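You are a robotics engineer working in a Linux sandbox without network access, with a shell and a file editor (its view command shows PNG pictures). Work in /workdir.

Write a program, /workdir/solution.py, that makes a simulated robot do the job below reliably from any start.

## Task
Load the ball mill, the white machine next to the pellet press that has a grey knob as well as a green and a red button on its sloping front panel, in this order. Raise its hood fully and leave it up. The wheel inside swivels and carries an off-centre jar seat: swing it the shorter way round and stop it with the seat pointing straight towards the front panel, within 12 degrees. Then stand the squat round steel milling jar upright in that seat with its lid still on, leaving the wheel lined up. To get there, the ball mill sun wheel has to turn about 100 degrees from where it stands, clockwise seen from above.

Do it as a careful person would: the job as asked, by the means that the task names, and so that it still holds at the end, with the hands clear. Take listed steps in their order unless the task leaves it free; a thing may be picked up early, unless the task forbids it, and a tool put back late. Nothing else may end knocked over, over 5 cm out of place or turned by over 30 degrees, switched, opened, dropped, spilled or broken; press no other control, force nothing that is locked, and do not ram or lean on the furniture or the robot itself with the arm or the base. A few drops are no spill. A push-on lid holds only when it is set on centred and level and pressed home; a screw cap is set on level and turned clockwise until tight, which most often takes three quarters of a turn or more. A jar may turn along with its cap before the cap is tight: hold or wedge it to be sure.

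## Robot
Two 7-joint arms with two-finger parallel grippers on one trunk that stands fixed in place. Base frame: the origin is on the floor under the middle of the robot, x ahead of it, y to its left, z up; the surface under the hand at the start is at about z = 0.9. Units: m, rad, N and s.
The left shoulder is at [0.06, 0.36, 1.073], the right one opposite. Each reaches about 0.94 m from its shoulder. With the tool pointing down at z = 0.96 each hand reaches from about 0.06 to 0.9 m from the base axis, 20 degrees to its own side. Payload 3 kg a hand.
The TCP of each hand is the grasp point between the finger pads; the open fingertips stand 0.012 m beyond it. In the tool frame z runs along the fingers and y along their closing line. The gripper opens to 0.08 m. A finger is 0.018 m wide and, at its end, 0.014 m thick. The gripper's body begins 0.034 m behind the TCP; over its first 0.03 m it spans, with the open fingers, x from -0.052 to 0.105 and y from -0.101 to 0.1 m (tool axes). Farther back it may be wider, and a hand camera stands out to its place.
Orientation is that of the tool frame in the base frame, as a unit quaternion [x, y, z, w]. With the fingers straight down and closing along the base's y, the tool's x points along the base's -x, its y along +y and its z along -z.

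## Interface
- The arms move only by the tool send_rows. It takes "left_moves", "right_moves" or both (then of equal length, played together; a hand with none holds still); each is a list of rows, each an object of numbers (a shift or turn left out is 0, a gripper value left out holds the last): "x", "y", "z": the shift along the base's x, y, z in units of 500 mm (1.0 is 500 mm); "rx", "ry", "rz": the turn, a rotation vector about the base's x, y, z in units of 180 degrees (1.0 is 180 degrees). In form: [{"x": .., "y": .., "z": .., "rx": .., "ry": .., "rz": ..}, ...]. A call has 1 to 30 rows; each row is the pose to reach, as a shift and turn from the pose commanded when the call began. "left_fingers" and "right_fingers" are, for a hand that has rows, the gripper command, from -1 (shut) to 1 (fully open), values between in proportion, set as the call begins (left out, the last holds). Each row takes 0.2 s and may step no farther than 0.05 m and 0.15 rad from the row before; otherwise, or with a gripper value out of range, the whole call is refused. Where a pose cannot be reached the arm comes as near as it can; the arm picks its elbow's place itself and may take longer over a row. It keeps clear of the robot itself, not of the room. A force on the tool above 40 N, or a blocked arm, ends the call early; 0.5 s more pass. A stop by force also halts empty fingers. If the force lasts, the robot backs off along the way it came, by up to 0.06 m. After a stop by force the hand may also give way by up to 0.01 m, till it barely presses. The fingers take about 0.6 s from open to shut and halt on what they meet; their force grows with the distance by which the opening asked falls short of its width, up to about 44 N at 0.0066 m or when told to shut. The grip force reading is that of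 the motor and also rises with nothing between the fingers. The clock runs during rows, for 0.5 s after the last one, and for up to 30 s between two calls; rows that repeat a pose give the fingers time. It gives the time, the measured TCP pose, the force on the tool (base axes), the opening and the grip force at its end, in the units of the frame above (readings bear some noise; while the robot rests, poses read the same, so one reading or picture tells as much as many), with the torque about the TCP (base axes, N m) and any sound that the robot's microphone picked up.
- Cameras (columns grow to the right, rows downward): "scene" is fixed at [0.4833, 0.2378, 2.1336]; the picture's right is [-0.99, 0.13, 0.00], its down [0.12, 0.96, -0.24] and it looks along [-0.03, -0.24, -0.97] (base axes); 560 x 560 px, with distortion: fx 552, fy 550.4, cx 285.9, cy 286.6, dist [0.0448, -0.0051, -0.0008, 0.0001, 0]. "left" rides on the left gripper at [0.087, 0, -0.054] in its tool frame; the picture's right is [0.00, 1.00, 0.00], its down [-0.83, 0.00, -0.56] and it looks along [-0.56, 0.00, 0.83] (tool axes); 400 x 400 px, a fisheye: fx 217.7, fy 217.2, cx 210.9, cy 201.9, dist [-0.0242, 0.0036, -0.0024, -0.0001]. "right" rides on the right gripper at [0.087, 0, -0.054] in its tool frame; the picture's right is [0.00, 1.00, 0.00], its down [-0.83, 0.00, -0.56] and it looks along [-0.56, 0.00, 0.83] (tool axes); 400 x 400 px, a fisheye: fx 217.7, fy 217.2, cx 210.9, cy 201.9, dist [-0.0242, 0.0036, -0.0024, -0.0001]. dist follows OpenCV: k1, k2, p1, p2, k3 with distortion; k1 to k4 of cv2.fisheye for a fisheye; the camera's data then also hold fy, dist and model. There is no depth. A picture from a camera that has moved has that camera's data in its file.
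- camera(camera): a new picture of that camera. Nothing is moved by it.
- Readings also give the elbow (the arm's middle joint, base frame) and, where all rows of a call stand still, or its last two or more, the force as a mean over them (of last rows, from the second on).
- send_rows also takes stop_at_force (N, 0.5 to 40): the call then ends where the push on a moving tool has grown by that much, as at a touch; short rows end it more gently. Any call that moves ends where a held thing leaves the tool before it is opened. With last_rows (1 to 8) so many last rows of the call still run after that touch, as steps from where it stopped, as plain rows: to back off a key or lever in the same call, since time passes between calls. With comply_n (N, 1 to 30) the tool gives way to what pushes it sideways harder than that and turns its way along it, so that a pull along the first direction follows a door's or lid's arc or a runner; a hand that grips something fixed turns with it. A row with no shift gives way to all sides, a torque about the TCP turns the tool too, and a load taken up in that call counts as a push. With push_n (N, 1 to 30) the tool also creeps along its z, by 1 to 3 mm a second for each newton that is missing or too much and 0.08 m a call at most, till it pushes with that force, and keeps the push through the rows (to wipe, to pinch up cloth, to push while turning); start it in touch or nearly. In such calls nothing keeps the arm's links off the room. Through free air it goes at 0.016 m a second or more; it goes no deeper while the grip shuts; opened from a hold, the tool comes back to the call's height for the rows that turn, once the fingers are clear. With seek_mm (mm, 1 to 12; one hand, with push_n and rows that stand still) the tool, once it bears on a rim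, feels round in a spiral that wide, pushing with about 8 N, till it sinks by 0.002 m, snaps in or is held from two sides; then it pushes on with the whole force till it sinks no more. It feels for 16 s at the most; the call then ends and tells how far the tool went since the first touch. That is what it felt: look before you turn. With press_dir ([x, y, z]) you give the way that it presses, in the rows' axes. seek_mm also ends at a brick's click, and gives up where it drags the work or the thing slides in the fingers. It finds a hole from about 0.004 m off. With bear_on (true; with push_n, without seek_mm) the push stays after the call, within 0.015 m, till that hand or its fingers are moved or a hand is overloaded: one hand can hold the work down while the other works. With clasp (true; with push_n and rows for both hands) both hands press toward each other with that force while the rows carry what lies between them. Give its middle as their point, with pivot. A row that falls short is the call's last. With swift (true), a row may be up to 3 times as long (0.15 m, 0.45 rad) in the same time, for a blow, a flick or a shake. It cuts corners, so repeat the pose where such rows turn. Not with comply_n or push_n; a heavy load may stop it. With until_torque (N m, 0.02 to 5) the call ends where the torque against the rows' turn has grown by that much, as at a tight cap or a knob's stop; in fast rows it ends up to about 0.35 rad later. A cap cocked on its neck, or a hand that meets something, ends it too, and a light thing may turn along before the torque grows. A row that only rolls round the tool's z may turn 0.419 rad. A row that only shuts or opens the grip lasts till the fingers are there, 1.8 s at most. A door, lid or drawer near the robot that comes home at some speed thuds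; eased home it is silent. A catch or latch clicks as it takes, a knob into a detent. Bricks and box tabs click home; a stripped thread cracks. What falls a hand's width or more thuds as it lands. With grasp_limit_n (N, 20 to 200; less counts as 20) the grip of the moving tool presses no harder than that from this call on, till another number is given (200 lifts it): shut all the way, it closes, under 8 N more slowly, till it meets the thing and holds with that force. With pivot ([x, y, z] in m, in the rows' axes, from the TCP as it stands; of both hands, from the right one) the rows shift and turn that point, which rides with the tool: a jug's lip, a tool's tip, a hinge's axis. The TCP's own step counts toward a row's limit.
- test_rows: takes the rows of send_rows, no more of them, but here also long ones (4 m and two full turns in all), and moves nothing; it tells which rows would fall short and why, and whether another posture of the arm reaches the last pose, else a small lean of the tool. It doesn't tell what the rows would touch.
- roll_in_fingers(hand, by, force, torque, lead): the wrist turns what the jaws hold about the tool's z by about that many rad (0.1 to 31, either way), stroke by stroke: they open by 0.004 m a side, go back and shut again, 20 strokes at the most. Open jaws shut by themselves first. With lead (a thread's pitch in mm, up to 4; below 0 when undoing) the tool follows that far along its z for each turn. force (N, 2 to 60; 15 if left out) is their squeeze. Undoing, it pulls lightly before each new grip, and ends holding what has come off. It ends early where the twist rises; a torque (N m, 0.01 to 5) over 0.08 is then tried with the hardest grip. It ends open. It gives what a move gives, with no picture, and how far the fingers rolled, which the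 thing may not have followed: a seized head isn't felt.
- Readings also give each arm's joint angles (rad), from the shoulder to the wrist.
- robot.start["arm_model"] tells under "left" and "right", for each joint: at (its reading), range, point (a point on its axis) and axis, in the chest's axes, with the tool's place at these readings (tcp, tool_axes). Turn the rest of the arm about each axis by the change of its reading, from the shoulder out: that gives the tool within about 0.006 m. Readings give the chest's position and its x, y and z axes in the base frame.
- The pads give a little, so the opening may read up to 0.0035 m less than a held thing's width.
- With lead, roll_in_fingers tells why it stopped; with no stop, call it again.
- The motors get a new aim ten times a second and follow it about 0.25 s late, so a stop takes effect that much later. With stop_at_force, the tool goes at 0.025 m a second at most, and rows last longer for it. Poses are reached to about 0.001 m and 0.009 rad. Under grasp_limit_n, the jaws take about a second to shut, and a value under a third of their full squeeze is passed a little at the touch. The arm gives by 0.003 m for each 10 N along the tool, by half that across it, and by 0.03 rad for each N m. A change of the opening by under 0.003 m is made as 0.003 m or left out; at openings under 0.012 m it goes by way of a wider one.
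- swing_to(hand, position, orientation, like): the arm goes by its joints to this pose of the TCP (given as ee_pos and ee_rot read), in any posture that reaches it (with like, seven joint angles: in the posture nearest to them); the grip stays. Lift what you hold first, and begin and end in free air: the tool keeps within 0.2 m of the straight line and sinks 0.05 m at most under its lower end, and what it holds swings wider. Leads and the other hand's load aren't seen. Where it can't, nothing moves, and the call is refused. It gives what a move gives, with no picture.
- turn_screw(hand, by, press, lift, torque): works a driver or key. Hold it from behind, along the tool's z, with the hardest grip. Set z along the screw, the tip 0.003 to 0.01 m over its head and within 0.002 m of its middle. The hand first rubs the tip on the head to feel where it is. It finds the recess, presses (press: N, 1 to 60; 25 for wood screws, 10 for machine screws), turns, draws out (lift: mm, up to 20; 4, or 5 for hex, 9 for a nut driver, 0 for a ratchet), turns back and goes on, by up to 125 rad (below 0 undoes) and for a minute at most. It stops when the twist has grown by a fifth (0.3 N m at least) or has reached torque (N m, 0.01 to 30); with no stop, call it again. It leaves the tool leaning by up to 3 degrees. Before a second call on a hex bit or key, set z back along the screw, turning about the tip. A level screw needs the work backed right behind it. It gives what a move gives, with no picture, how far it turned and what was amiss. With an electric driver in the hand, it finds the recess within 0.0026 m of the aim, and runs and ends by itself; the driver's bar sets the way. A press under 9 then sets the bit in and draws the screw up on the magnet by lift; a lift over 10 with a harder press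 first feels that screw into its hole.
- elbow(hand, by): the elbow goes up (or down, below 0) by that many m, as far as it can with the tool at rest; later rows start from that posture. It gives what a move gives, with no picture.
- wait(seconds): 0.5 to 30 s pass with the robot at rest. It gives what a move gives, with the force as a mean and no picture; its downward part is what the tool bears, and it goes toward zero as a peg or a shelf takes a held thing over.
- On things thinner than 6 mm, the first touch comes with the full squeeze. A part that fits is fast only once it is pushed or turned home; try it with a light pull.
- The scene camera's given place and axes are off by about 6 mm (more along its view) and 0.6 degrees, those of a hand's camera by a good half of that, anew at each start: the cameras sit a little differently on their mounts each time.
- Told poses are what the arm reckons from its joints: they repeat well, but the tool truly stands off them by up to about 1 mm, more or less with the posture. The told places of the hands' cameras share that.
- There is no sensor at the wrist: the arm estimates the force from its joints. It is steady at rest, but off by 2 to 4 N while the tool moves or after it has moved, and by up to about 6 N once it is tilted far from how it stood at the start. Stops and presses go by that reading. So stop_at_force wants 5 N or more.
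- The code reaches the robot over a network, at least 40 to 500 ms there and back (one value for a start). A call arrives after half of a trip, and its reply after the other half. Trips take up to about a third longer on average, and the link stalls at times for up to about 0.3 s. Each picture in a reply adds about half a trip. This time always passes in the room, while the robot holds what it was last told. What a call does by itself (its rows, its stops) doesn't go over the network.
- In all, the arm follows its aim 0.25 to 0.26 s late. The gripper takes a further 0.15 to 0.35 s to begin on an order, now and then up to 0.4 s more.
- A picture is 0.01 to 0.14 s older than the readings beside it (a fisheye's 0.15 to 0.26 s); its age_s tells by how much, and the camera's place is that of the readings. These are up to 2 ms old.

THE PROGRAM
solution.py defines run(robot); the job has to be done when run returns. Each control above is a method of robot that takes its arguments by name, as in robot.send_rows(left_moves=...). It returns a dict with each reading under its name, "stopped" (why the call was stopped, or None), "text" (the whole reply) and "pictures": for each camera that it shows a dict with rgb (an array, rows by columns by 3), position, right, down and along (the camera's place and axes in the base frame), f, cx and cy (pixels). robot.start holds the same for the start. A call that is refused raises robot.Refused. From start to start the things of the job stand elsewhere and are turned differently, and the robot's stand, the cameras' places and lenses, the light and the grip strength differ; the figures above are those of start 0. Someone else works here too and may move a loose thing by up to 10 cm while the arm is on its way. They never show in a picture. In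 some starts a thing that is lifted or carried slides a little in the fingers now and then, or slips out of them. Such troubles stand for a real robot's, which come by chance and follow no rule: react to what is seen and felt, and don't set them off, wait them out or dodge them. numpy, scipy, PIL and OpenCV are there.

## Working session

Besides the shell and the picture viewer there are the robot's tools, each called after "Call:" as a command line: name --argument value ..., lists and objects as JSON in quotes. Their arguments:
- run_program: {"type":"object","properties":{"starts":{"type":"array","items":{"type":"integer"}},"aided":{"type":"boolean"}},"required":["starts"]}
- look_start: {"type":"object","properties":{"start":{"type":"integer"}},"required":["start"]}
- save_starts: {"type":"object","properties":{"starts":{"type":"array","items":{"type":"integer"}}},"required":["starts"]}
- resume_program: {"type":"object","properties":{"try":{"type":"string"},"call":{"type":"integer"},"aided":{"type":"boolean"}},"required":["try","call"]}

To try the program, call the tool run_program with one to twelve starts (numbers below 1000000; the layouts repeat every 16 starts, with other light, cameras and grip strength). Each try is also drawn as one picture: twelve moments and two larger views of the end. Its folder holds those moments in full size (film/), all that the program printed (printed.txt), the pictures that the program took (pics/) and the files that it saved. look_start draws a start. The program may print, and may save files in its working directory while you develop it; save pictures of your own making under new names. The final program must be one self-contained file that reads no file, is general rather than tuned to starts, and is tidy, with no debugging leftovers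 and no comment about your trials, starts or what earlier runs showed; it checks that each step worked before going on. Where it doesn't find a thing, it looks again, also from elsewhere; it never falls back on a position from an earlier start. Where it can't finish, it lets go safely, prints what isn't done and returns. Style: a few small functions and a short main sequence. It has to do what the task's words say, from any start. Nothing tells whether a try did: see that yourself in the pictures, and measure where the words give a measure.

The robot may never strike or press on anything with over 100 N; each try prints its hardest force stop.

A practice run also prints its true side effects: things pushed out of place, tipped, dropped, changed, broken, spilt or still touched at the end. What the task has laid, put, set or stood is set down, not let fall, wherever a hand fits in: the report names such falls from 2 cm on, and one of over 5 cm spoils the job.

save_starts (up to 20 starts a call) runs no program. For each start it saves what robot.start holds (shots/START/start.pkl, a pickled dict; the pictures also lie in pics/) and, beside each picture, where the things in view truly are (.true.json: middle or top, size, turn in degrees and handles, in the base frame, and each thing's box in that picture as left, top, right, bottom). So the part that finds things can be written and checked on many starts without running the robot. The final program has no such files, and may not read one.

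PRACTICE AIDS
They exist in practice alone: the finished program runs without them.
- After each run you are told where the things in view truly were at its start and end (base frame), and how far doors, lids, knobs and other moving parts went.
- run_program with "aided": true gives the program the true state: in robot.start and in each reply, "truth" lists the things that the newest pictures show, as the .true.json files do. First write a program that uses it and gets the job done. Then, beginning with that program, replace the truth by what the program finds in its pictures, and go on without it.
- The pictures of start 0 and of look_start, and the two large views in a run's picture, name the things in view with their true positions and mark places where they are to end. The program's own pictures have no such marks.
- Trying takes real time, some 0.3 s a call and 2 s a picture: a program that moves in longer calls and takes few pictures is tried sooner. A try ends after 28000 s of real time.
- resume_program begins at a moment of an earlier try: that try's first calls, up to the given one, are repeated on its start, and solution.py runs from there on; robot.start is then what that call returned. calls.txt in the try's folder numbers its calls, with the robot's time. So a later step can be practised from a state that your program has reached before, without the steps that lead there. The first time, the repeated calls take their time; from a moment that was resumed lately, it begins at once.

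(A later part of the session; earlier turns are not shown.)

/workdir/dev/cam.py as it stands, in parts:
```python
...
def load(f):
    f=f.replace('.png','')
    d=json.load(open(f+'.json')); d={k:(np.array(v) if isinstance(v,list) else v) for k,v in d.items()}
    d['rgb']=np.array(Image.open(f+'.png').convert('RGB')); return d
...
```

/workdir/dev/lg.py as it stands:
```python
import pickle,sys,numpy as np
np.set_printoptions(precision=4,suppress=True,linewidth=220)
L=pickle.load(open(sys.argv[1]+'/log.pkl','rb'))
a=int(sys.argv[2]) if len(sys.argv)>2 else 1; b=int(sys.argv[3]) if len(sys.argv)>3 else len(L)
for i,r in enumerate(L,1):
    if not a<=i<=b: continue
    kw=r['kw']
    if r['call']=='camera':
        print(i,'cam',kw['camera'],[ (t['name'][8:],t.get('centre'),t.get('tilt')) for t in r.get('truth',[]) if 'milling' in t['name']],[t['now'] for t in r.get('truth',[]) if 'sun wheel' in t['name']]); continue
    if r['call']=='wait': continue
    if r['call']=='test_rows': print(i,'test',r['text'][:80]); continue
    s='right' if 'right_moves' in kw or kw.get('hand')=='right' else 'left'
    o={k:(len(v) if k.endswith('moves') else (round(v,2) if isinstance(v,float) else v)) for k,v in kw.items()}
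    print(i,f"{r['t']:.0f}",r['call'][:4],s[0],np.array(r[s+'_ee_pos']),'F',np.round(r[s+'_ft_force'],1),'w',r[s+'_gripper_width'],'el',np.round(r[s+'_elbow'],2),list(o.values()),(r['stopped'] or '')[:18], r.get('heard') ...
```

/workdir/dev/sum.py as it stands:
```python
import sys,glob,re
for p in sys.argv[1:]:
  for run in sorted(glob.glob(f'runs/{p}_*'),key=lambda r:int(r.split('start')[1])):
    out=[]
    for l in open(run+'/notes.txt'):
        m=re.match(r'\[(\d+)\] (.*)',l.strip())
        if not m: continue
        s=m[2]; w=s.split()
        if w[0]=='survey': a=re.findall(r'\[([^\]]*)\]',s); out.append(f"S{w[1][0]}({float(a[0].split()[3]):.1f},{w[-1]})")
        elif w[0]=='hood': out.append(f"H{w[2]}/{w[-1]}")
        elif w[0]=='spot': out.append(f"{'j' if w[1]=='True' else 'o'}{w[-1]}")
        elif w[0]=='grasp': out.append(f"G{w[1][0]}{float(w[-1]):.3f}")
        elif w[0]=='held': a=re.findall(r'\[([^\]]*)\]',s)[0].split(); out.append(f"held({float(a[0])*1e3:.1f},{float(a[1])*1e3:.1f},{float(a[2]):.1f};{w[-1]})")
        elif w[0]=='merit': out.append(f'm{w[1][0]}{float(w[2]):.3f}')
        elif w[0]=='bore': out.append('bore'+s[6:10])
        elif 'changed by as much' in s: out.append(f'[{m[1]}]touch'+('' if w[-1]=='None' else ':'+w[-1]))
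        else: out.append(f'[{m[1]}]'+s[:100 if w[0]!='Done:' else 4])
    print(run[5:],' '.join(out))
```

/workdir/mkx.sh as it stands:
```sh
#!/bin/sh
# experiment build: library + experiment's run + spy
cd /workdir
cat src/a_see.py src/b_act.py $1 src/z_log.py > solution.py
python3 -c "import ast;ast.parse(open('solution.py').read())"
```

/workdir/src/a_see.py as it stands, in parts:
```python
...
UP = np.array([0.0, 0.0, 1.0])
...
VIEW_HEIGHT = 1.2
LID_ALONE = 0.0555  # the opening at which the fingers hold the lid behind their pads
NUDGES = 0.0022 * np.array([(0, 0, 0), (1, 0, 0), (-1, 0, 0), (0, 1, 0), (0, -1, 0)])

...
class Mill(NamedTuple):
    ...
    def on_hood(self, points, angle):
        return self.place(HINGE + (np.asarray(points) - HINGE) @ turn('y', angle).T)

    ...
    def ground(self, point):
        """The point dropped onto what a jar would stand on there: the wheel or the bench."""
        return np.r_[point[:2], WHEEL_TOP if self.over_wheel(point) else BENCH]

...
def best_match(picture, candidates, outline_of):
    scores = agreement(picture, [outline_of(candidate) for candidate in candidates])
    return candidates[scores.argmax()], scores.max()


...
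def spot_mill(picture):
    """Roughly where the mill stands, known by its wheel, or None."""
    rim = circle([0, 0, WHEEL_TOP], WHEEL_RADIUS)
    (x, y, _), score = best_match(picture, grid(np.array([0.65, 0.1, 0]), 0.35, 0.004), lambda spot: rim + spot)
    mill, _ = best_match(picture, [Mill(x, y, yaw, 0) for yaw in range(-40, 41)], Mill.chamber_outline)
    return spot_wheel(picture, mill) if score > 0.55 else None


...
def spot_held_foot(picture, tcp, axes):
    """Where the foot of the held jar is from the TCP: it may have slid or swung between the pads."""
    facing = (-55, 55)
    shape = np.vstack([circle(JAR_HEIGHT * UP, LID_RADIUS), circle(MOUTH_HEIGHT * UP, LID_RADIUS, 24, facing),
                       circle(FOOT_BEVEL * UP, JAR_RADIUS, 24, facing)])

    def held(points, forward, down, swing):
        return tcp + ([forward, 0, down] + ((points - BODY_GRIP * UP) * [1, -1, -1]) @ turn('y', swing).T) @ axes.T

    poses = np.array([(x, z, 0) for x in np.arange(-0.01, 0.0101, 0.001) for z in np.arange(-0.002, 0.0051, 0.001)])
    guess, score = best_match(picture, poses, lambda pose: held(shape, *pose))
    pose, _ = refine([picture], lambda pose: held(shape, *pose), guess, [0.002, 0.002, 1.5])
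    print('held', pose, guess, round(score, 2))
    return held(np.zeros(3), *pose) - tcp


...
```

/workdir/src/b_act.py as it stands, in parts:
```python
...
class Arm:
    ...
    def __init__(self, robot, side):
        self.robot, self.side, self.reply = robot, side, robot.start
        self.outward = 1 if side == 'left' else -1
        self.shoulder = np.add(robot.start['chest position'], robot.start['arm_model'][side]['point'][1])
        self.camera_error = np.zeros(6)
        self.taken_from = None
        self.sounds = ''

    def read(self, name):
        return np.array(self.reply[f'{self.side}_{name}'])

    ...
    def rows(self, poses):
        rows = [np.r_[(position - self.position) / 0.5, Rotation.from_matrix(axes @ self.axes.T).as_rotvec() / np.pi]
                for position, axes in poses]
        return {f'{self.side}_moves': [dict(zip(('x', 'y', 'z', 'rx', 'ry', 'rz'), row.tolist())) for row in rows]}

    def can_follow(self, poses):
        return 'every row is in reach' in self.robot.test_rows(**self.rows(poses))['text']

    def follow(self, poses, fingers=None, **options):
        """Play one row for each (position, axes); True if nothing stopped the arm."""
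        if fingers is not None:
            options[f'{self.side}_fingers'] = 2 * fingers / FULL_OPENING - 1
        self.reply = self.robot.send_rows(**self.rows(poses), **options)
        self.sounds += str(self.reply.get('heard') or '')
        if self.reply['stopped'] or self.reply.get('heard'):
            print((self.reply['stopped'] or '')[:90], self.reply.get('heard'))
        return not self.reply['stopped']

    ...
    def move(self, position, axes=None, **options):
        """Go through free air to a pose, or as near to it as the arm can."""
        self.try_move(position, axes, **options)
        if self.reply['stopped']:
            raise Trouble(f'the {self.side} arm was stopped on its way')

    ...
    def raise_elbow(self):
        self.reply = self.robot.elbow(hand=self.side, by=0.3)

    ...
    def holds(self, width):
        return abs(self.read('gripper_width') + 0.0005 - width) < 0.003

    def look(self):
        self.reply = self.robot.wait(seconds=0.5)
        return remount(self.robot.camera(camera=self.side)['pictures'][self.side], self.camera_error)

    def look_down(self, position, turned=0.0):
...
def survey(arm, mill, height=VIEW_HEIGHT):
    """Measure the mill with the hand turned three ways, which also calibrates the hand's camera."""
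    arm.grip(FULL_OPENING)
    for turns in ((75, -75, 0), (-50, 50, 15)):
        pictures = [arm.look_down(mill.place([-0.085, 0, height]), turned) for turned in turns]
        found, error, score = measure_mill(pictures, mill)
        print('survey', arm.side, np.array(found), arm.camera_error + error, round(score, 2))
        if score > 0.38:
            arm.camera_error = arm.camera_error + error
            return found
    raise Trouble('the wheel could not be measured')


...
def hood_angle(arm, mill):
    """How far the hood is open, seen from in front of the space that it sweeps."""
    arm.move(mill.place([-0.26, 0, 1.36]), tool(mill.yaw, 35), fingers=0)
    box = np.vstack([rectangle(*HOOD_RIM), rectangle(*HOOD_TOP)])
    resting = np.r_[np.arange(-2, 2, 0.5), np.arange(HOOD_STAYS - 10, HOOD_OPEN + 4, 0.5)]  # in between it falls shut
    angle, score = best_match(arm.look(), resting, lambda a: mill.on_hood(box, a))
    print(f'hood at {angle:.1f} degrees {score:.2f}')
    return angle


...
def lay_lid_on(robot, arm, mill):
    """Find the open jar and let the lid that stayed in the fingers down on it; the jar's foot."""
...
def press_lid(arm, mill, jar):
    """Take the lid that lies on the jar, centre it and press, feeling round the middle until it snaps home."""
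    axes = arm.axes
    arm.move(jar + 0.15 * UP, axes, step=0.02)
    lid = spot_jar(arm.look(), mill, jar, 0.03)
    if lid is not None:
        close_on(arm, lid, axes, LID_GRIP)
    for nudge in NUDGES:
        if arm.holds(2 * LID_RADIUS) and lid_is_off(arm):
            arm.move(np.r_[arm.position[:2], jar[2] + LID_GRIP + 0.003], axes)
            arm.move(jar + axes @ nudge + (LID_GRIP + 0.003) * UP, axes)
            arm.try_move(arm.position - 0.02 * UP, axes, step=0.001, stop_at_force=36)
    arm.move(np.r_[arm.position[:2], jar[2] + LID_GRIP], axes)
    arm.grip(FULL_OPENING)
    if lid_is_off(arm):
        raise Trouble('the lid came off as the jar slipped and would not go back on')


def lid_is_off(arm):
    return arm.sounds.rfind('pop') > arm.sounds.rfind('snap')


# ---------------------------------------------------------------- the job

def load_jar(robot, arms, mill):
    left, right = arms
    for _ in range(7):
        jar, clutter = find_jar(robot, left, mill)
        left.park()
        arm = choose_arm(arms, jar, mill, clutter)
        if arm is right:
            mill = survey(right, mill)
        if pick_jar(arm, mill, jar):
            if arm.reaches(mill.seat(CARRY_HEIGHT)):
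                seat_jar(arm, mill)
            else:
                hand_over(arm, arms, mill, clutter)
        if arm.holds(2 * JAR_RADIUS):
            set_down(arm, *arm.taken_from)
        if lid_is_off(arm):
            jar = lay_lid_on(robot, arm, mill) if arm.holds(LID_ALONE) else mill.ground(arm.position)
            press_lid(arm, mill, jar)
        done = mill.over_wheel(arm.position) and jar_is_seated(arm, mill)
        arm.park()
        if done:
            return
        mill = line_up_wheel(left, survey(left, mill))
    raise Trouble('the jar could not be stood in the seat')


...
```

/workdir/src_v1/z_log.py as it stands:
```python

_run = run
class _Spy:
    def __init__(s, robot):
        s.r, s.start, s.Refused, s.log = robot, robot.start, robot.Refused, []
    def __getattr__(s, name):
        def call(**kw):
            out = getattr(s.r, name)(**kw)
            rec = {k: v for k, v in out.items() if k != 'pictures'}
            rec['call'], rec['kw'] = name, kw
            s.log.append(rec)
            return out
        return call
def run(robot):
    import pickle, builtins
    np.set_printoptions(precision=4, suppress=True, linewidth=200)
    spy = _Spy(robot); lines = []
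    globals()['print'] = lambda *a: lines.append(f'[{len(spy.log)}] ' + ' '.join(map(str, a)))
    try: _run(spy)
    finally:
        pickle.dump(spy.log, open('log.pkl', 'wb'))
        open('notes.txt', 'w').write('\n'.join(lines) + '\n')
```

```bash
cd /workdir && cp -r src src_v2 && python3 - <<'E'
import pickle
L=pickle.load(open('runs/036_start3/log.pkl','rb'))
for c in ('camera','wait','test_rows','elbow'):
    print(c,[k for k in next(r for r in L if r['call']==c)])
import re
a=open('src/a_see.py').read()
a=re.sub(r"    print\('spot'.*\n",'',a); a=re.sub(r"    print\('held'.*\n",'',a)
a=a.replace("guess, score = best_match(picture, poses,","guess, _ = best_match(picture, poses,")
a=a.replace("LID_ALONE = 0.0555  # the opening at which the fingers hold the lid behind their pads\n","")
open('src/a_see.py','w').write(a)
s=open('src/b_act.py').read()
def rep(a,b,n=1):
    global s
    assert s.count(a)==n,(a,s.count(a))
    s=s.replace(a,b)
rep('''        self.sounds = ''

''','''        self.lid_off = False

    def note(self, reply):
        """Keep the readings; the jar's lid pops as it comes off and snaps as it goes home."""
        self.reply = reply
        heard = str(reply.get('heard'))
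        if 'pop' in heard or 'snap' in heard:
            self.lid_off = heard.rfind('pop') > heard.rfind('snap')

''')
rep('''        self.reply = self.robot.send_rows(**self.rows(poses), **options)
        self.sounds += str(self.reply.get('heard') or '')
        if self.reply['stopped'] or self.reply.get('heard'):
            print((self.reply['stopped'] or '')[:90], self.reply.get('heard'))
''','''        self.note(self.robot.send_rows(**self.rows(poses), **options))
''')
rep("self.reply = self.robot.elbow(hand=self.side, by=0.3)","self.note(self.robot.elbow(hand=self.side, by=0.3))")
rep("self.reply = self.robot.wait(seconds=0.5)","self.note(self.robot.wait(seconds=0.5))")
rep('''        return abs(self.read('gripper_width') + 0.0005 - width) < 0.003
''','''        return abs(self.read('gripper_width') + 0.0005 - width) < 0.003

    def holds_lid_alone(self):
        """When the jar slips out from under its lid, the lid stays caught behind the pads."""
        return 0.044 < self.read('gripper_width') < 0.06
''')
s=re.sub(r" *print\('(survey|merit|grasp|bore)'.*\n",'',s)
rep('''    angle, score = best_match(arm.look(), resting, lambda a: mill.on_hood(box, a))
    print(f'hood at {angle:.1f} degrees {score:.2f}')
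    return angle
''','''    return best_match(arm.look(), resting, lambda angle: mill.on_hood(box, angle))[0]
''')
rep('score > 0.38','score > 0.5')
rep('''

def lid_is_off(arm):
    return arm.sounds.rfind('pop') > arm.sounds.rfind('snap')
''','')
rep('''        if lid_is_off(arm):
            jar = lay_lid_on(robot, arm, mill) if arm.holds(LID_ALONE) else mill.ground(arm.position)
            press_lid(arm, mill, jar)
''','''        if arm.holds_lid_alone():
            press_lid(arm, mill, lay_lid_on(robot, arm, mill))
        elif arm.lid_off:
            press_lid(arm, mill, mill.ground(arm.position))
''')
rep('lid_is_off(arm)','arm.lid_off',2)
rep('arm.holds(LID_ALONE)','arm.holds_lid_alone()')
rep('''    axes = arm.axes
    arm.move(jar + 0.15 * UP, axes, step=0.02)
''','''    axes, arm.lid_off = arm.axes, True
    arm.move(jar + 0.15 * UP, axes, step=0.02)
''')
open('src/b_act.py','w').write(s)
open('src/z_log.py','w').write('''

_run = run
class _Spy:
    def __init__(s, robot):
        s.r, s.start, s.Refused, s.log = robot, robot.start, robot.Refused, []
    def __getattr__(s, name):
        def call(**kw):
            out = getattr(s.r, name)(**kw)
            rec = {k: v for k, v in out.items() if k != 'pictures'}
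            rec['call'], rec['kw'] = name, kw
            s.log.append(rec)
            if out.get('stopped') or out.get('heard'): print((out.get('stopped') or '')[:90], out.get('heard'))
            return out
        return call
_last = {}
def _wrap(name, show):
    f = globals()[name]
    def g(*a, **k):
        out = f(*a, **k); show(out, *a, **k); return out
    globals()[name] = g
_wrap('best_match', lambda out, *a: _last.update(score=round(float(out[1]), 2)))
_wrap('refine', lambda out, *a, **k: _last.update(fit=out[0]))
_wrap('measure_mill', lambda out, *a: _last.update(survey=round(float(out[2]), 2)) or (out[2] <= 0.5 and print('bad', np.array(out[0]), out[2])))
_wrap('survey', lambda out, arm, *a: print('survey', arm.side, np.array(out), arm.camera_error, _last['survey']))
_wrap('spot_jar', lambda out, p, m, n, r, lidded=True: print('spot', lidded, out, _last['score']))
_wrap('spot_held_foot', lambda out, *a: print('held', _last['fit'], _last['score']))
_wrap('hood_angle', lambda out, *a: print(f"hood at {out:.1f} degrees {_last['score']}"))
_wrap('best_grasp', lambda out, arm, foot, m, c, tested=True: tested and print('grasp', arm.side, foot, out[0]))
def run(robot):
    import pickle, builtins
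    np.set_printoptions(precision=4, suppress=True, linewidth=200)
    spy = _Spy(robot); lines = []
    globals()['print'] = lambda *a: lines.append(f'[{len(spy.log)}] ' + ' '.join(map(str, a)))
    try: _run(spy)
    finally:
        pickle.dump(spy.log, open('log.pkl', 'wb'))
        open('notes.txt', 'w').write('\\n'.join(lines) + '\\n')
''')
E
grep -n "print" src/a_see.py src/b_act.py
cat > dev/x9.py <<'E'


_real_run = run
def run(robot):
    """blind scene camera, and the first grasp aimed beside the jar"""
    class Blind:
        start, Refused = robot.start, robot.Refused
        def __getattr__(s, name): return getattr(robot, name)
        def camera(s, camera):
            out = robot.camera(camera=camera)
            if camera == 'scene': out['pictures']['scene']['rgb'] = np.full_like(out['pictures']['scene']['rgb'], 100)
            return out
    real, offs = close_on, [np.array([0, 0.035, 0]), np.array([0.03, 0, 0])]
    globals()['close_on'] = lambda arm, foot, axes, h: real(arm, foot + (axes @ offs.pop(0) if offs else 0), axes, h)
    _real_run(Blind())
E
./mkx.sh dev/x9.py
```

```text
camera ['stopped', 'text', 'taken', 'truth', 'call', 'kw']
wait ['stopped', 'text', 't', 'left_ee_pos', 'left_ee_rot', 'left_ft_force', 'left_mean force', 'left_torque', 'left_gripper_width', 'left_gripper_force', 'left_joint angles', 'left_elbow', 'right_ee_pos', 'right_ee_rot', 'right_ft_force', 'right_mean force', 'right_torque', 'right_gripper_width', 'right_gripper_force', 'right_joint angles', 'right_elbow', 'chest position', 'chest axes', 'truth', 'call', 'kw']
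test_rows ['stopped', 'text', 'every row is in reach', 'truth', 'call', 'kw']
elbow ['stopped', 'text', 't', 'left_ee_pos', 'left_ee_rot', 'left_ft_force', 'left_torque', 'left_gripper_width', 'left_gripper_force', 'left_joint angles', 'left_elbow', 'left hand out of reach, approached as far as the arm can', 'right_ee_pos', 'right_ee_rot', 'right_ft_force', 'right_torque', 'right_gripper_width', 'right_gripper_force', 'right_joint angles', 'right_elbow', 'chest position', 'chest axes', 'truth', 'call', 'kw']
src/b_act.py:474:        print('Done: the hood is up and the jar stands in the seat at the front.')
src/b_act.py:476:        print(f'Not done: {", ".join(to_do)} ({trouble}).')
```

Call:
run_program --starts '[62,67,56]' --aided true

```text
start 62: the program ran to its end; ended at 323 s after 175 calls; force stops 0; side effects: none; picture: runs/037_start62/film.png
truly, at the start (base frame, m): ball mill hood middle [0.664, 0.03, 1.164], turned to -0.0 degrees (shut 0.0, open 100.0); ball mill sun wheel middle [0.66, 0.032, 1.086], turned to 100.0 degrees (shut 0.0, open 360.0); milling jar middle [0.36, -0.323, 0.926], turned -90.0 degrees; ball mill jar seat top [0.672, -0.039, 1.09], turned 10.0 degrees; pellet press pump lever middle [0.611, 0.439, 1.185], turned to -0.0 degrees (shut 0.0, open 38.0); pellet press guard door middle [0.544, 0.603, 1.143], turned to 0.0 degrees (shut 0.0, open 110.0); roller mixer motor switch middle [0.649, -0.315, 0.967], turned to -0.0 degrees (shut 0.0, open 36.0); sealed slurry tube cap middle [0.43, -0.488, 1.012], turned -90.0 degrees; pellet press ram middle [0.65, 0.61, 1.05], slid to -0.0 (shut 0.0, open 0.025); ball mill power switch middle [0.41, 0.18, 1.026], turned to -0.0 degrees (shut 0.0, open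 36.0); sealed slurry tube cap middle [0.43, -0.538, 1.012], turned -90.0 degrees; roller mixer front roller middle [0.732, -0.452, 0.97], turned to 0.0 degrees (shut 0.0, open 360.0); pellet press release valve middle [0.52, 0.54, 0.97], turned to -0.0 degrees (shut 0.0, open 180.0); sealed slurry tube cap middle [0.43, -0.588, 1.012], turned -90.0 degrees; roller mixer rear roller middle [0.768, -0.452, 0.97], turned to 0.0 degrees (shut 0.0, open 360.0); sealed slurry tube middle [0.43, -0.488, 0.955], turned -90.0 degrees
truly, at the end (base frame, m): ball mill hood middle [0.962, 0.03, 1.296], turned to 100.0 degrees (shut 0.0, open 100.0); ball mill sun wheel middle [0.662, 0.03, 1.086], turned to -0.5 degrees (shut 0.0, open 360.0); milling jar middle [0.59, 0.03, 1.117], turned -80.0 degrees; ball mill jar seat top [0.59, 0.031, 1.09], turned -90.0 degrees; pellet press guard door middle [0.544, 0.603, 1.143], turned to 0.0 degrees (shut 0.0, open 110.0); pellet press pump lever middle [0.611, 0.439, 1.185], turned to -0.0 degrees (shut 0.0, open 38.0); sealed slurry tube cap middle [0.43, -0.538, 1.012], turned -90.0 degrees; sealed slurry tube cap middle [0.43, -0.588, 1.012], turned -90.0 degrees; sealed slurry tube cap middle [0.43, -0.488, 1.012], turned -90.0 degrees
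truly, parts that move: ball mill hood turns from 0 (shut) to 100 (open) degrees: -0 at the start, -0 to 100 on the way, 100 at the end; ball mill sun wheel turns from 0 (shut) to 360 (open) degrees: 100 at the start, -0.5 to 100 on the way, -0.5 at the end; pellet press pump lever turns from 0 (shut) to 38 (open) degrees: -0 at the start, -0 to -0 on the way, -0 at the end; pellet press guard door turns from 0 (shut) to 110 (open) degrees: 0 at the start, 0 to 0 on the way, 0 at the end; roller mixer motor switch turns from 0 (shut) to 36 (open) degrees: -0 at the start, -0 to -0 on the way, -0 at the end; pellet press ram slides from 0 (shut) to 25 (open) mm: -0 at the start, -0 to -0 on the way, -0 at the end; ball mill power switch turns from 0 (shut) to 36 (open) degrees: -0 at the start, -0 to -0 on the way, -0 at the end; roller mixer front roller turns from 0 (shut) to 360 (open) degrees: 0 at the start, 0 to 0 on the way, 0 at the end

start 67: the program ran to its end; ended at 333 s after 172 calls; force stops 0; side effects: none; picture: runs/037_start67/film.png
truly, at the start (base frame, m): ball mill hood middle [0.714, 0.23, 1.164], turned to -0.0 degrees (shut 0.0, open 100.0); ball mill sun wheel middle [0.71, 0.232, 1.086], turned to 100.0 degrees (shut 0.0, open 360.0); milling jar middle [0.41, -0.133, 0.926], turned -90.0 degrees; ball mill jar seat top [0.722, 0.161, 1.09], turned 10.0 degrees; ball mill power switch middle [0.46, 0.38, 1.026], turned to -0.0 degrees (shut 0.0, open 36.0); bench centrifuge power switch middle [0.554, -0.52, 1.046], turned to -0.0 degrees (shut 0.0, open 36.0); sealed slurry tube cap middle [0.48, -0.348, 1.012], turned -90.0 degrees; sealed slurry tube cap middle [0.48, -0.398, 1.012], turned -90.0 degrees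; ball mill speed knob middle [0.463, 0.29, 1.02], turned to 0.0 degrees (shut 0.0, open 180.0); sealed slurry tube cap middle [0.48, -0.298, 1.012], turned -90.0 degrees; pellet press pump lever middle [0.661, 0.639, 1.185], turned to -0.0 degrees (shut 0.0, open 38.0); sealed slurry tube middle [0.48, -0.348, 0.955], turned -90.0 degrees; sealed slurry tube middle [0.48, -0.398, 0.955], turned -90.0 degrees; sealed slurry tube middle [0.48, -0.298, 0.955], turned -90.0 degrees; ball mill start button middle [0.455, 0.18, 0.998], slid to -0.0 (shut 0.0, open 0.003); bench centrifuge start button middle [0.549, -0.62, 1.016], slid to -0.0 (shut 0.0, open 0.003)
truly, at the end (base frame, m): ball mill hood middle [1.012, 0.23, 1.296], turned to 100.0 degrees (shut 0.0, open 100.0); ball mill sun wheel middle [0.712, 0.23, 1.086], turned to 1.4 degrees (shut 0.0, open 360.0); milling jar middle [0.641, 0.229, 1.116], turned -50.0 degrees; ball mill jar seat top [0.64, 0.228, 1.09], turned -89.0 degrees; pellet press pump lever middle [0.661, 0.639, 1.185], turned to -0.0 degrees (shut 0.0, open 38.0); bench centrifuge power switch middle [0.554, -0.52, 1.046], turned to -0.0 degrees (shut 0.0, open 36.0)
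truly, parts that move: ball mill hood turns from 0 (shut) to 100 (open) degrees: -0 at the start, -0 to 100 on the way, 100 at the end; ball mill sun wheel turns from 0 (shut) to 360 (open) degrees: 100 at the start, 1.4 to 100 on the way, 1.4 at the end; ball mill power switch turns from 0 (shut) to 36 (open) degrees: -0 at the start, -0 to -0 on the way, -0 at the end; bench centrifuge power switch turns from 0 (shut) to 36 (open) degrees: -0 at the start, -0 to -0 on the way, -0 at the end; ball mill speed knob turns from 0 (shut) to 180 (open) degrees: 0 at the start, 0 to 0 on the way, 0 at the end; pellet press pump lever turns from 0 (shut) to 38 (open) degrees: -0 at the start, -0 to -0 on the way, -0 at the end; ball mill start button slides from 0 (shut) to 3 (open) mm: -0 at the start, -0 to -0 on the way, -0 at the end; bench centrifuge start button slides from 0 (shut) to 3 (open) mm: -0 at the start, -0 to -0 on the way, -0 at the end

start 56: the program ran to its end; ended at 309 s after 174 calls; force stops 0; side effects: none; picture: runs/037_start56/film.png
truly, at the start (base frame, m): ball mill hood middle [0.664, 0.18, 1.164], turned to -0.0 degrees (shut 0.0, open 100.0); ball mill sun wheel middle [0.66, 0.182, 1.086], turned to 100.0 degrees (shut 0.0, open 360.0); milling jar middle [0.36, -0.273, 0.926], turned -90.0 degrees; ball mill jar seat top [0.672, 0.111, 1.09], turned 10.0 degrees; pellet press pump lever middle [0.611, 0.589, 1.185], turned to -0.0 degrees (shut 0.0, open 38.0); ball mill power switch middle [0.41, 0.33, 1.026], turned to -0.0 degrees (shut 0.0, open 36.0); sealed slurry tube cap middle [0.43, -0.438, 1.012], turned -90.0 degrees; bench centrifuge power switch middle [0.504, -0.57, 1.046], turned to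 -0.0 degrees (shut 0.0, open 36.0); ball mill speed knob middle [0.413, 0.24, 1.02], turned to 0.0 degrees (shut 0.0, open 180.0); sealed slurry tube cap middle [0.43, -0.488, 1.012], turned -90.0 degrees; sealed slurry tube cap middle [0.43, -0.538, 1.012], turned -90.0 degrees; roller mixer front roller middle [0.732, -0.302, 0.97], turned to 0.0 degrees (shut 0.0, open 360.0); sealed slurry tube middle [0.43, -0.438, 0.955], turned -90.0 degrees; roller mixer rear roller middle [0.768, -0.302, 0.97], turned to 0.0 degrees (shut 0.0, open 360.0); roller mixer motor switch middle [0.649, -0.165, 0.967], turned to -0.0 degrees (shut 0.0, open 36.0); sealed slurry tube middle [0.43, -0.488, 0.955], turned -90.0 degrees
truly, at the end (base frame, m): ball mill hood middle [0.962, 0.18, 1.296], turned to 100.0 degrees (shut 0.0, open 100.0); ball mill sun wheel middle [0.662, 0.18, 1.086], turned to 2.0 degrees (shut 0.0, open 360.0); milling jar middle [0.589, 0.176, 1.116], turned -40.0 degrees; ball mill jar seat top [0.59, 0.178, 1.09], turned -88.0 degrees; pellet press pump lever middle [0.611, 0.589, 1.185], turned to -0.0 degrees (shut 0.0, open 38.0); pellet press guard door middle [0.544, 0.753, 1.143], turned to 0.0 degrees (shut 0.0, open 110.0); bench centrifuge power switch middle [0.504, -0.57, 1.046], turned to -0.0 degrees (shut 0.0, open 36.0); sealed slurry tube cap middle [0.43, -0.538, 1.012], turned -90.0 degrees; sealed slurry tube cap middle [0.43, -0.488, 1.012], turned -90.0 degrees; sealed slurry tube cap middle [0.43, -0.438, 1.012], turned -90.0 degrees
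truly, parts that move: ball mill hood turns from 0 (shut) to 100 (open) degrees: -0 at the start, -0 to 100 on the way, 100 at the end; ball mill sun wheel turns from 0 (shut) to 360 (open) degrees: 100 at the start, 2 to 100 on the way, 2 at the end; pellet press pump lever turns from 0 (shut) to 38 (open) degrees: -0 at the start, -0 to -0 on the way, -0 at the end; ball mill power switch turns from 0 (shut) to 36 (open) degrees: -0 at the start, -0 to -0 on the way, -0 at the end; bench centrifuge power switch turns from 0 (shut) to 36 (open) degrees: -0 at the start, -0 to -0 on the way, -0 at the end; ball mill speed knob turns from 0 (shut) to 180 (open) degrees: 0 at the start, 0 to 0 on the way, 0 at the end; roller mixer front roller turns from 0 (shut) to 360 (open) degrees: 0 at the start, 0 to 0 on the way, 0 at the end; roller mixer rear roller turns from 0 (shut) to 360 (open) degrees: 0 at the start, 0 to 0 on the way, 0 at the end
```

```bash
cd /workdir && python3 dev/sum.py 037 | cut -c1-900; python3 dev/lg.py runs/037_start62 78 130 | grep -v "test\| 0.08 el\|cam scene" | cut -c1-150 | head -30
```

```text
037_start56 Sl(100.2,0.69) H-0.5/0.72 H75.5/0.7 [35]touch H103.0/0.87 Sl(2.0,0.76) j0.0 j0.96 j0.95 Gl0.030 Gr0.030 j0.97 Gl0.030 j0.8 [79]touch Sl(2.1,0.73) j0.0 j0.96 j0.96 Gl0.030 Gr0.030 j0.97 Gl0.030 j0.83 Sl(2.1,0.74) j0.0 j0.94 j0.95 Gl0.030 Gr0.030 j0.96 Gl0.030 j0.88 held(1.5,-3.0,-1.1;0.53) j0.78 [174]Done
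037_start62 Sl(100.3,0.7) H-0.5/0.71 H72.5/0.7 [35]touch H103.5/0.78 Sl(-0.5,0.72) j0.0 j0.96 j0.95 Gl0.030 Gr0.030 j0.94 Gl0.030 j0.89 [81]touch Sl(-0.6,0.69) j0.0 j0.96 j0.95 Gl0.030 Gr0.030 j0.97 Gl0.030 j0.87 Sl(-0.6,0.72) j0.0 j0.95 j0.93 Gl0.030 Gr0.030 j0.94 Gl0.030 j0.89 held(-1.8,0.6,1.1;0.44) j0.85 [175]Done
037_start67 Sl(100.1,0.68) H-0.5/0.67 H72.5/0.7 [35]touch H103.5/0.84 Sl(1.6,0.75) j0.0 j0.96 j0.95 Gl0.030 Gr0.030 j0.94 Gl0.030 j0.8 [78]touch Sl(1.6,0.71) j0.0 j0.97 j0.96 Gl0.030 Gr0.030 j0.95 Gl0.030 j0.75 Sl(1.7,0.73) j0.0 j0.95 j0.94 Gl0.030 Gr0.030 j0.93 Gl0.030 j0.86 held(-0.3,2.5,0.4;0.54) j0.82 [172]Done
79 cam left [('jar', [0.36, -0.323, 0.926], 0), ('jar cap', [0.36, -0.323, 0.962], 0)] [-0.5]
80 152 send l [ 0.3929 -0.3072  1.0102] F [ 1.2 -0.7  0.3] w 0.0801 el [0.23 0.14 1.25] [2, 1.0]  
81 154 send l [ 0.3929 -0.3074  0.982 ] F [1.9 0.  1.4] w 0.0801 el [0.23 0.14 1.24] [17, 8] stopped in row 10  
82 156 send l [ 0.3929 -0.3074  0.9821] F [1.9 0.3 1.3] w 0.0801 el [0.23 0.14 1.24] [4, 1.0]  
83 157 send l [ 0.3781 -0.276   1.2005] F [ 0.5  0.4 -1. ] w 0.0801 el [0.2  0.15 1.28] [6]  
84 160 send l [ 0.2954 -0.1106  1.4228] F [-0.1 -0.3 -0.7] w 0.0801 el [0.14 0.23 1.36] [8]  
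85 164 send l [0.3089 0.5403 1.423 ] F [-0.1 -1.  -0.3] w 0.0801 el [-0.05  0.39  1.38] [17]  
86 165 send l [0.3095 0.5395 1.4231] F [ 0.1 -1.  -0.9] w 0.0801 el [-0.05  0.39  1.38] [4, 1.0]  
87 170 send l [0.5775 0.032  1.2004] F [ 0.8  0.6 -0.4] w 0.0801 el [0.18 0.3  1.37] [16]  
89 cam left [('jar', [0.36, -0.323, 0.927], 0)] [-0.5]
90 176 send l [0.5765 0.0313 1.2002] F [-0.6  1.2 -0.8] w 0.0801 el [0.19 0.31 1.37] [22]  
92 cam left [('jar', [0.36, -0.323, 0.927], 0)] [-0.5]
93 180 send l [0.5772 0.0309 1.1999] F [ 0.8  0.5 -0.3] w 0.0801 el [0.18 0.31 1.37] [11]  
95 cam left [('jar', [0.36, -0.323, 0.927], 0)] [-0.5]
96 183 send l [0.5771 0.0308 1.1999] F [ 0.9  0.5 -0.4] w 0.0801 el [0.18 0.31 1.37] [1]  
97 185 send l [0.5048 0.0766 1.4228] F [ 0.9 -0.5 -0.2] w 0.0801 el [0.19 0.29 1.36] [6]  
98 189 send l [0.3105 0.5389 1.4234] F [ 1.3  1.  -0.9] w 0.0801 el [-0.03  0.35  1.39] [13]  
100 194 send l [ 0.3755 -0.2031  1.3002] F [1.1 0.2 0.2] w 0.0801 el [0.2  0.19 1.31] [19]  
102 cam left [('jar', [0.36, -0.323, 0.927], 0), ('jar cap', [0.36, -0.323, 0.962], 0)] [-0.5]
103 197 send l [ 0.3389 -0.2753  1.2296] F [1.1 0.  0.2] w 0.0801 el [0.2  0.15 1.28] [3]  
105 cam left [('jar', [0.36, -0.323, 0.927], 0), ('jar cap', [0.36, -0.323, 0.962], 0)] [-0.5]
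106 201 send l [ 0.271  -0.119   1.4236] F [ 0.3 -0.6 -0.8] w 0.0801 el [0.15 0.23 1.36] [7]  
107 205 send l [0.3104 0.5377 1.4224] F [ 1.4 -0.1 -0.8] w 0.0801 el [-0.04  0.36  1.38] [17]  
110 210 send l [ 0.3408 -0.2756  1.23  ] F [1.  0.9 0.7] w 0.0801 el [0.2  0.15 1.28] [21]  
112 cam left [('jar', [0.36, -0.323, 0.927], 0), ('jar cap', [0.36, -0.323, 0.962], 0)] [-0.5]
114 213 send l [ 0.3527 -0.3025  1.1702] F [ 1.1  0.5 -1.3] w 0.0801 el [0.21 0.13 1.26] [2]  
115 215 elbo l [ 0.3523 -0.3028  1.1705] F [ 0.9 -0.6 -0.5] w 0.0801 el [0.2  0.13 1.26] ['left', 0.3]  
116 216 send l [ 0.3615 -0.3219  1.05  ] F [ 0.6  1.  -1.1] w 0.0801 el [0.22 0.14 1.25] [4]  
118 cam left [('jar', [0.36, -0.323, 0.927], 0), ('jar cap', [0.36, -0.323, 0.962], 0)] [-0.5]
119 218 send l [ 0.3488 -0.2944  1.0092] F [ 0.9 -0.1  1. ] w 0.0801 el [0.22 0.17 1.28] [2, 1.0]  
```

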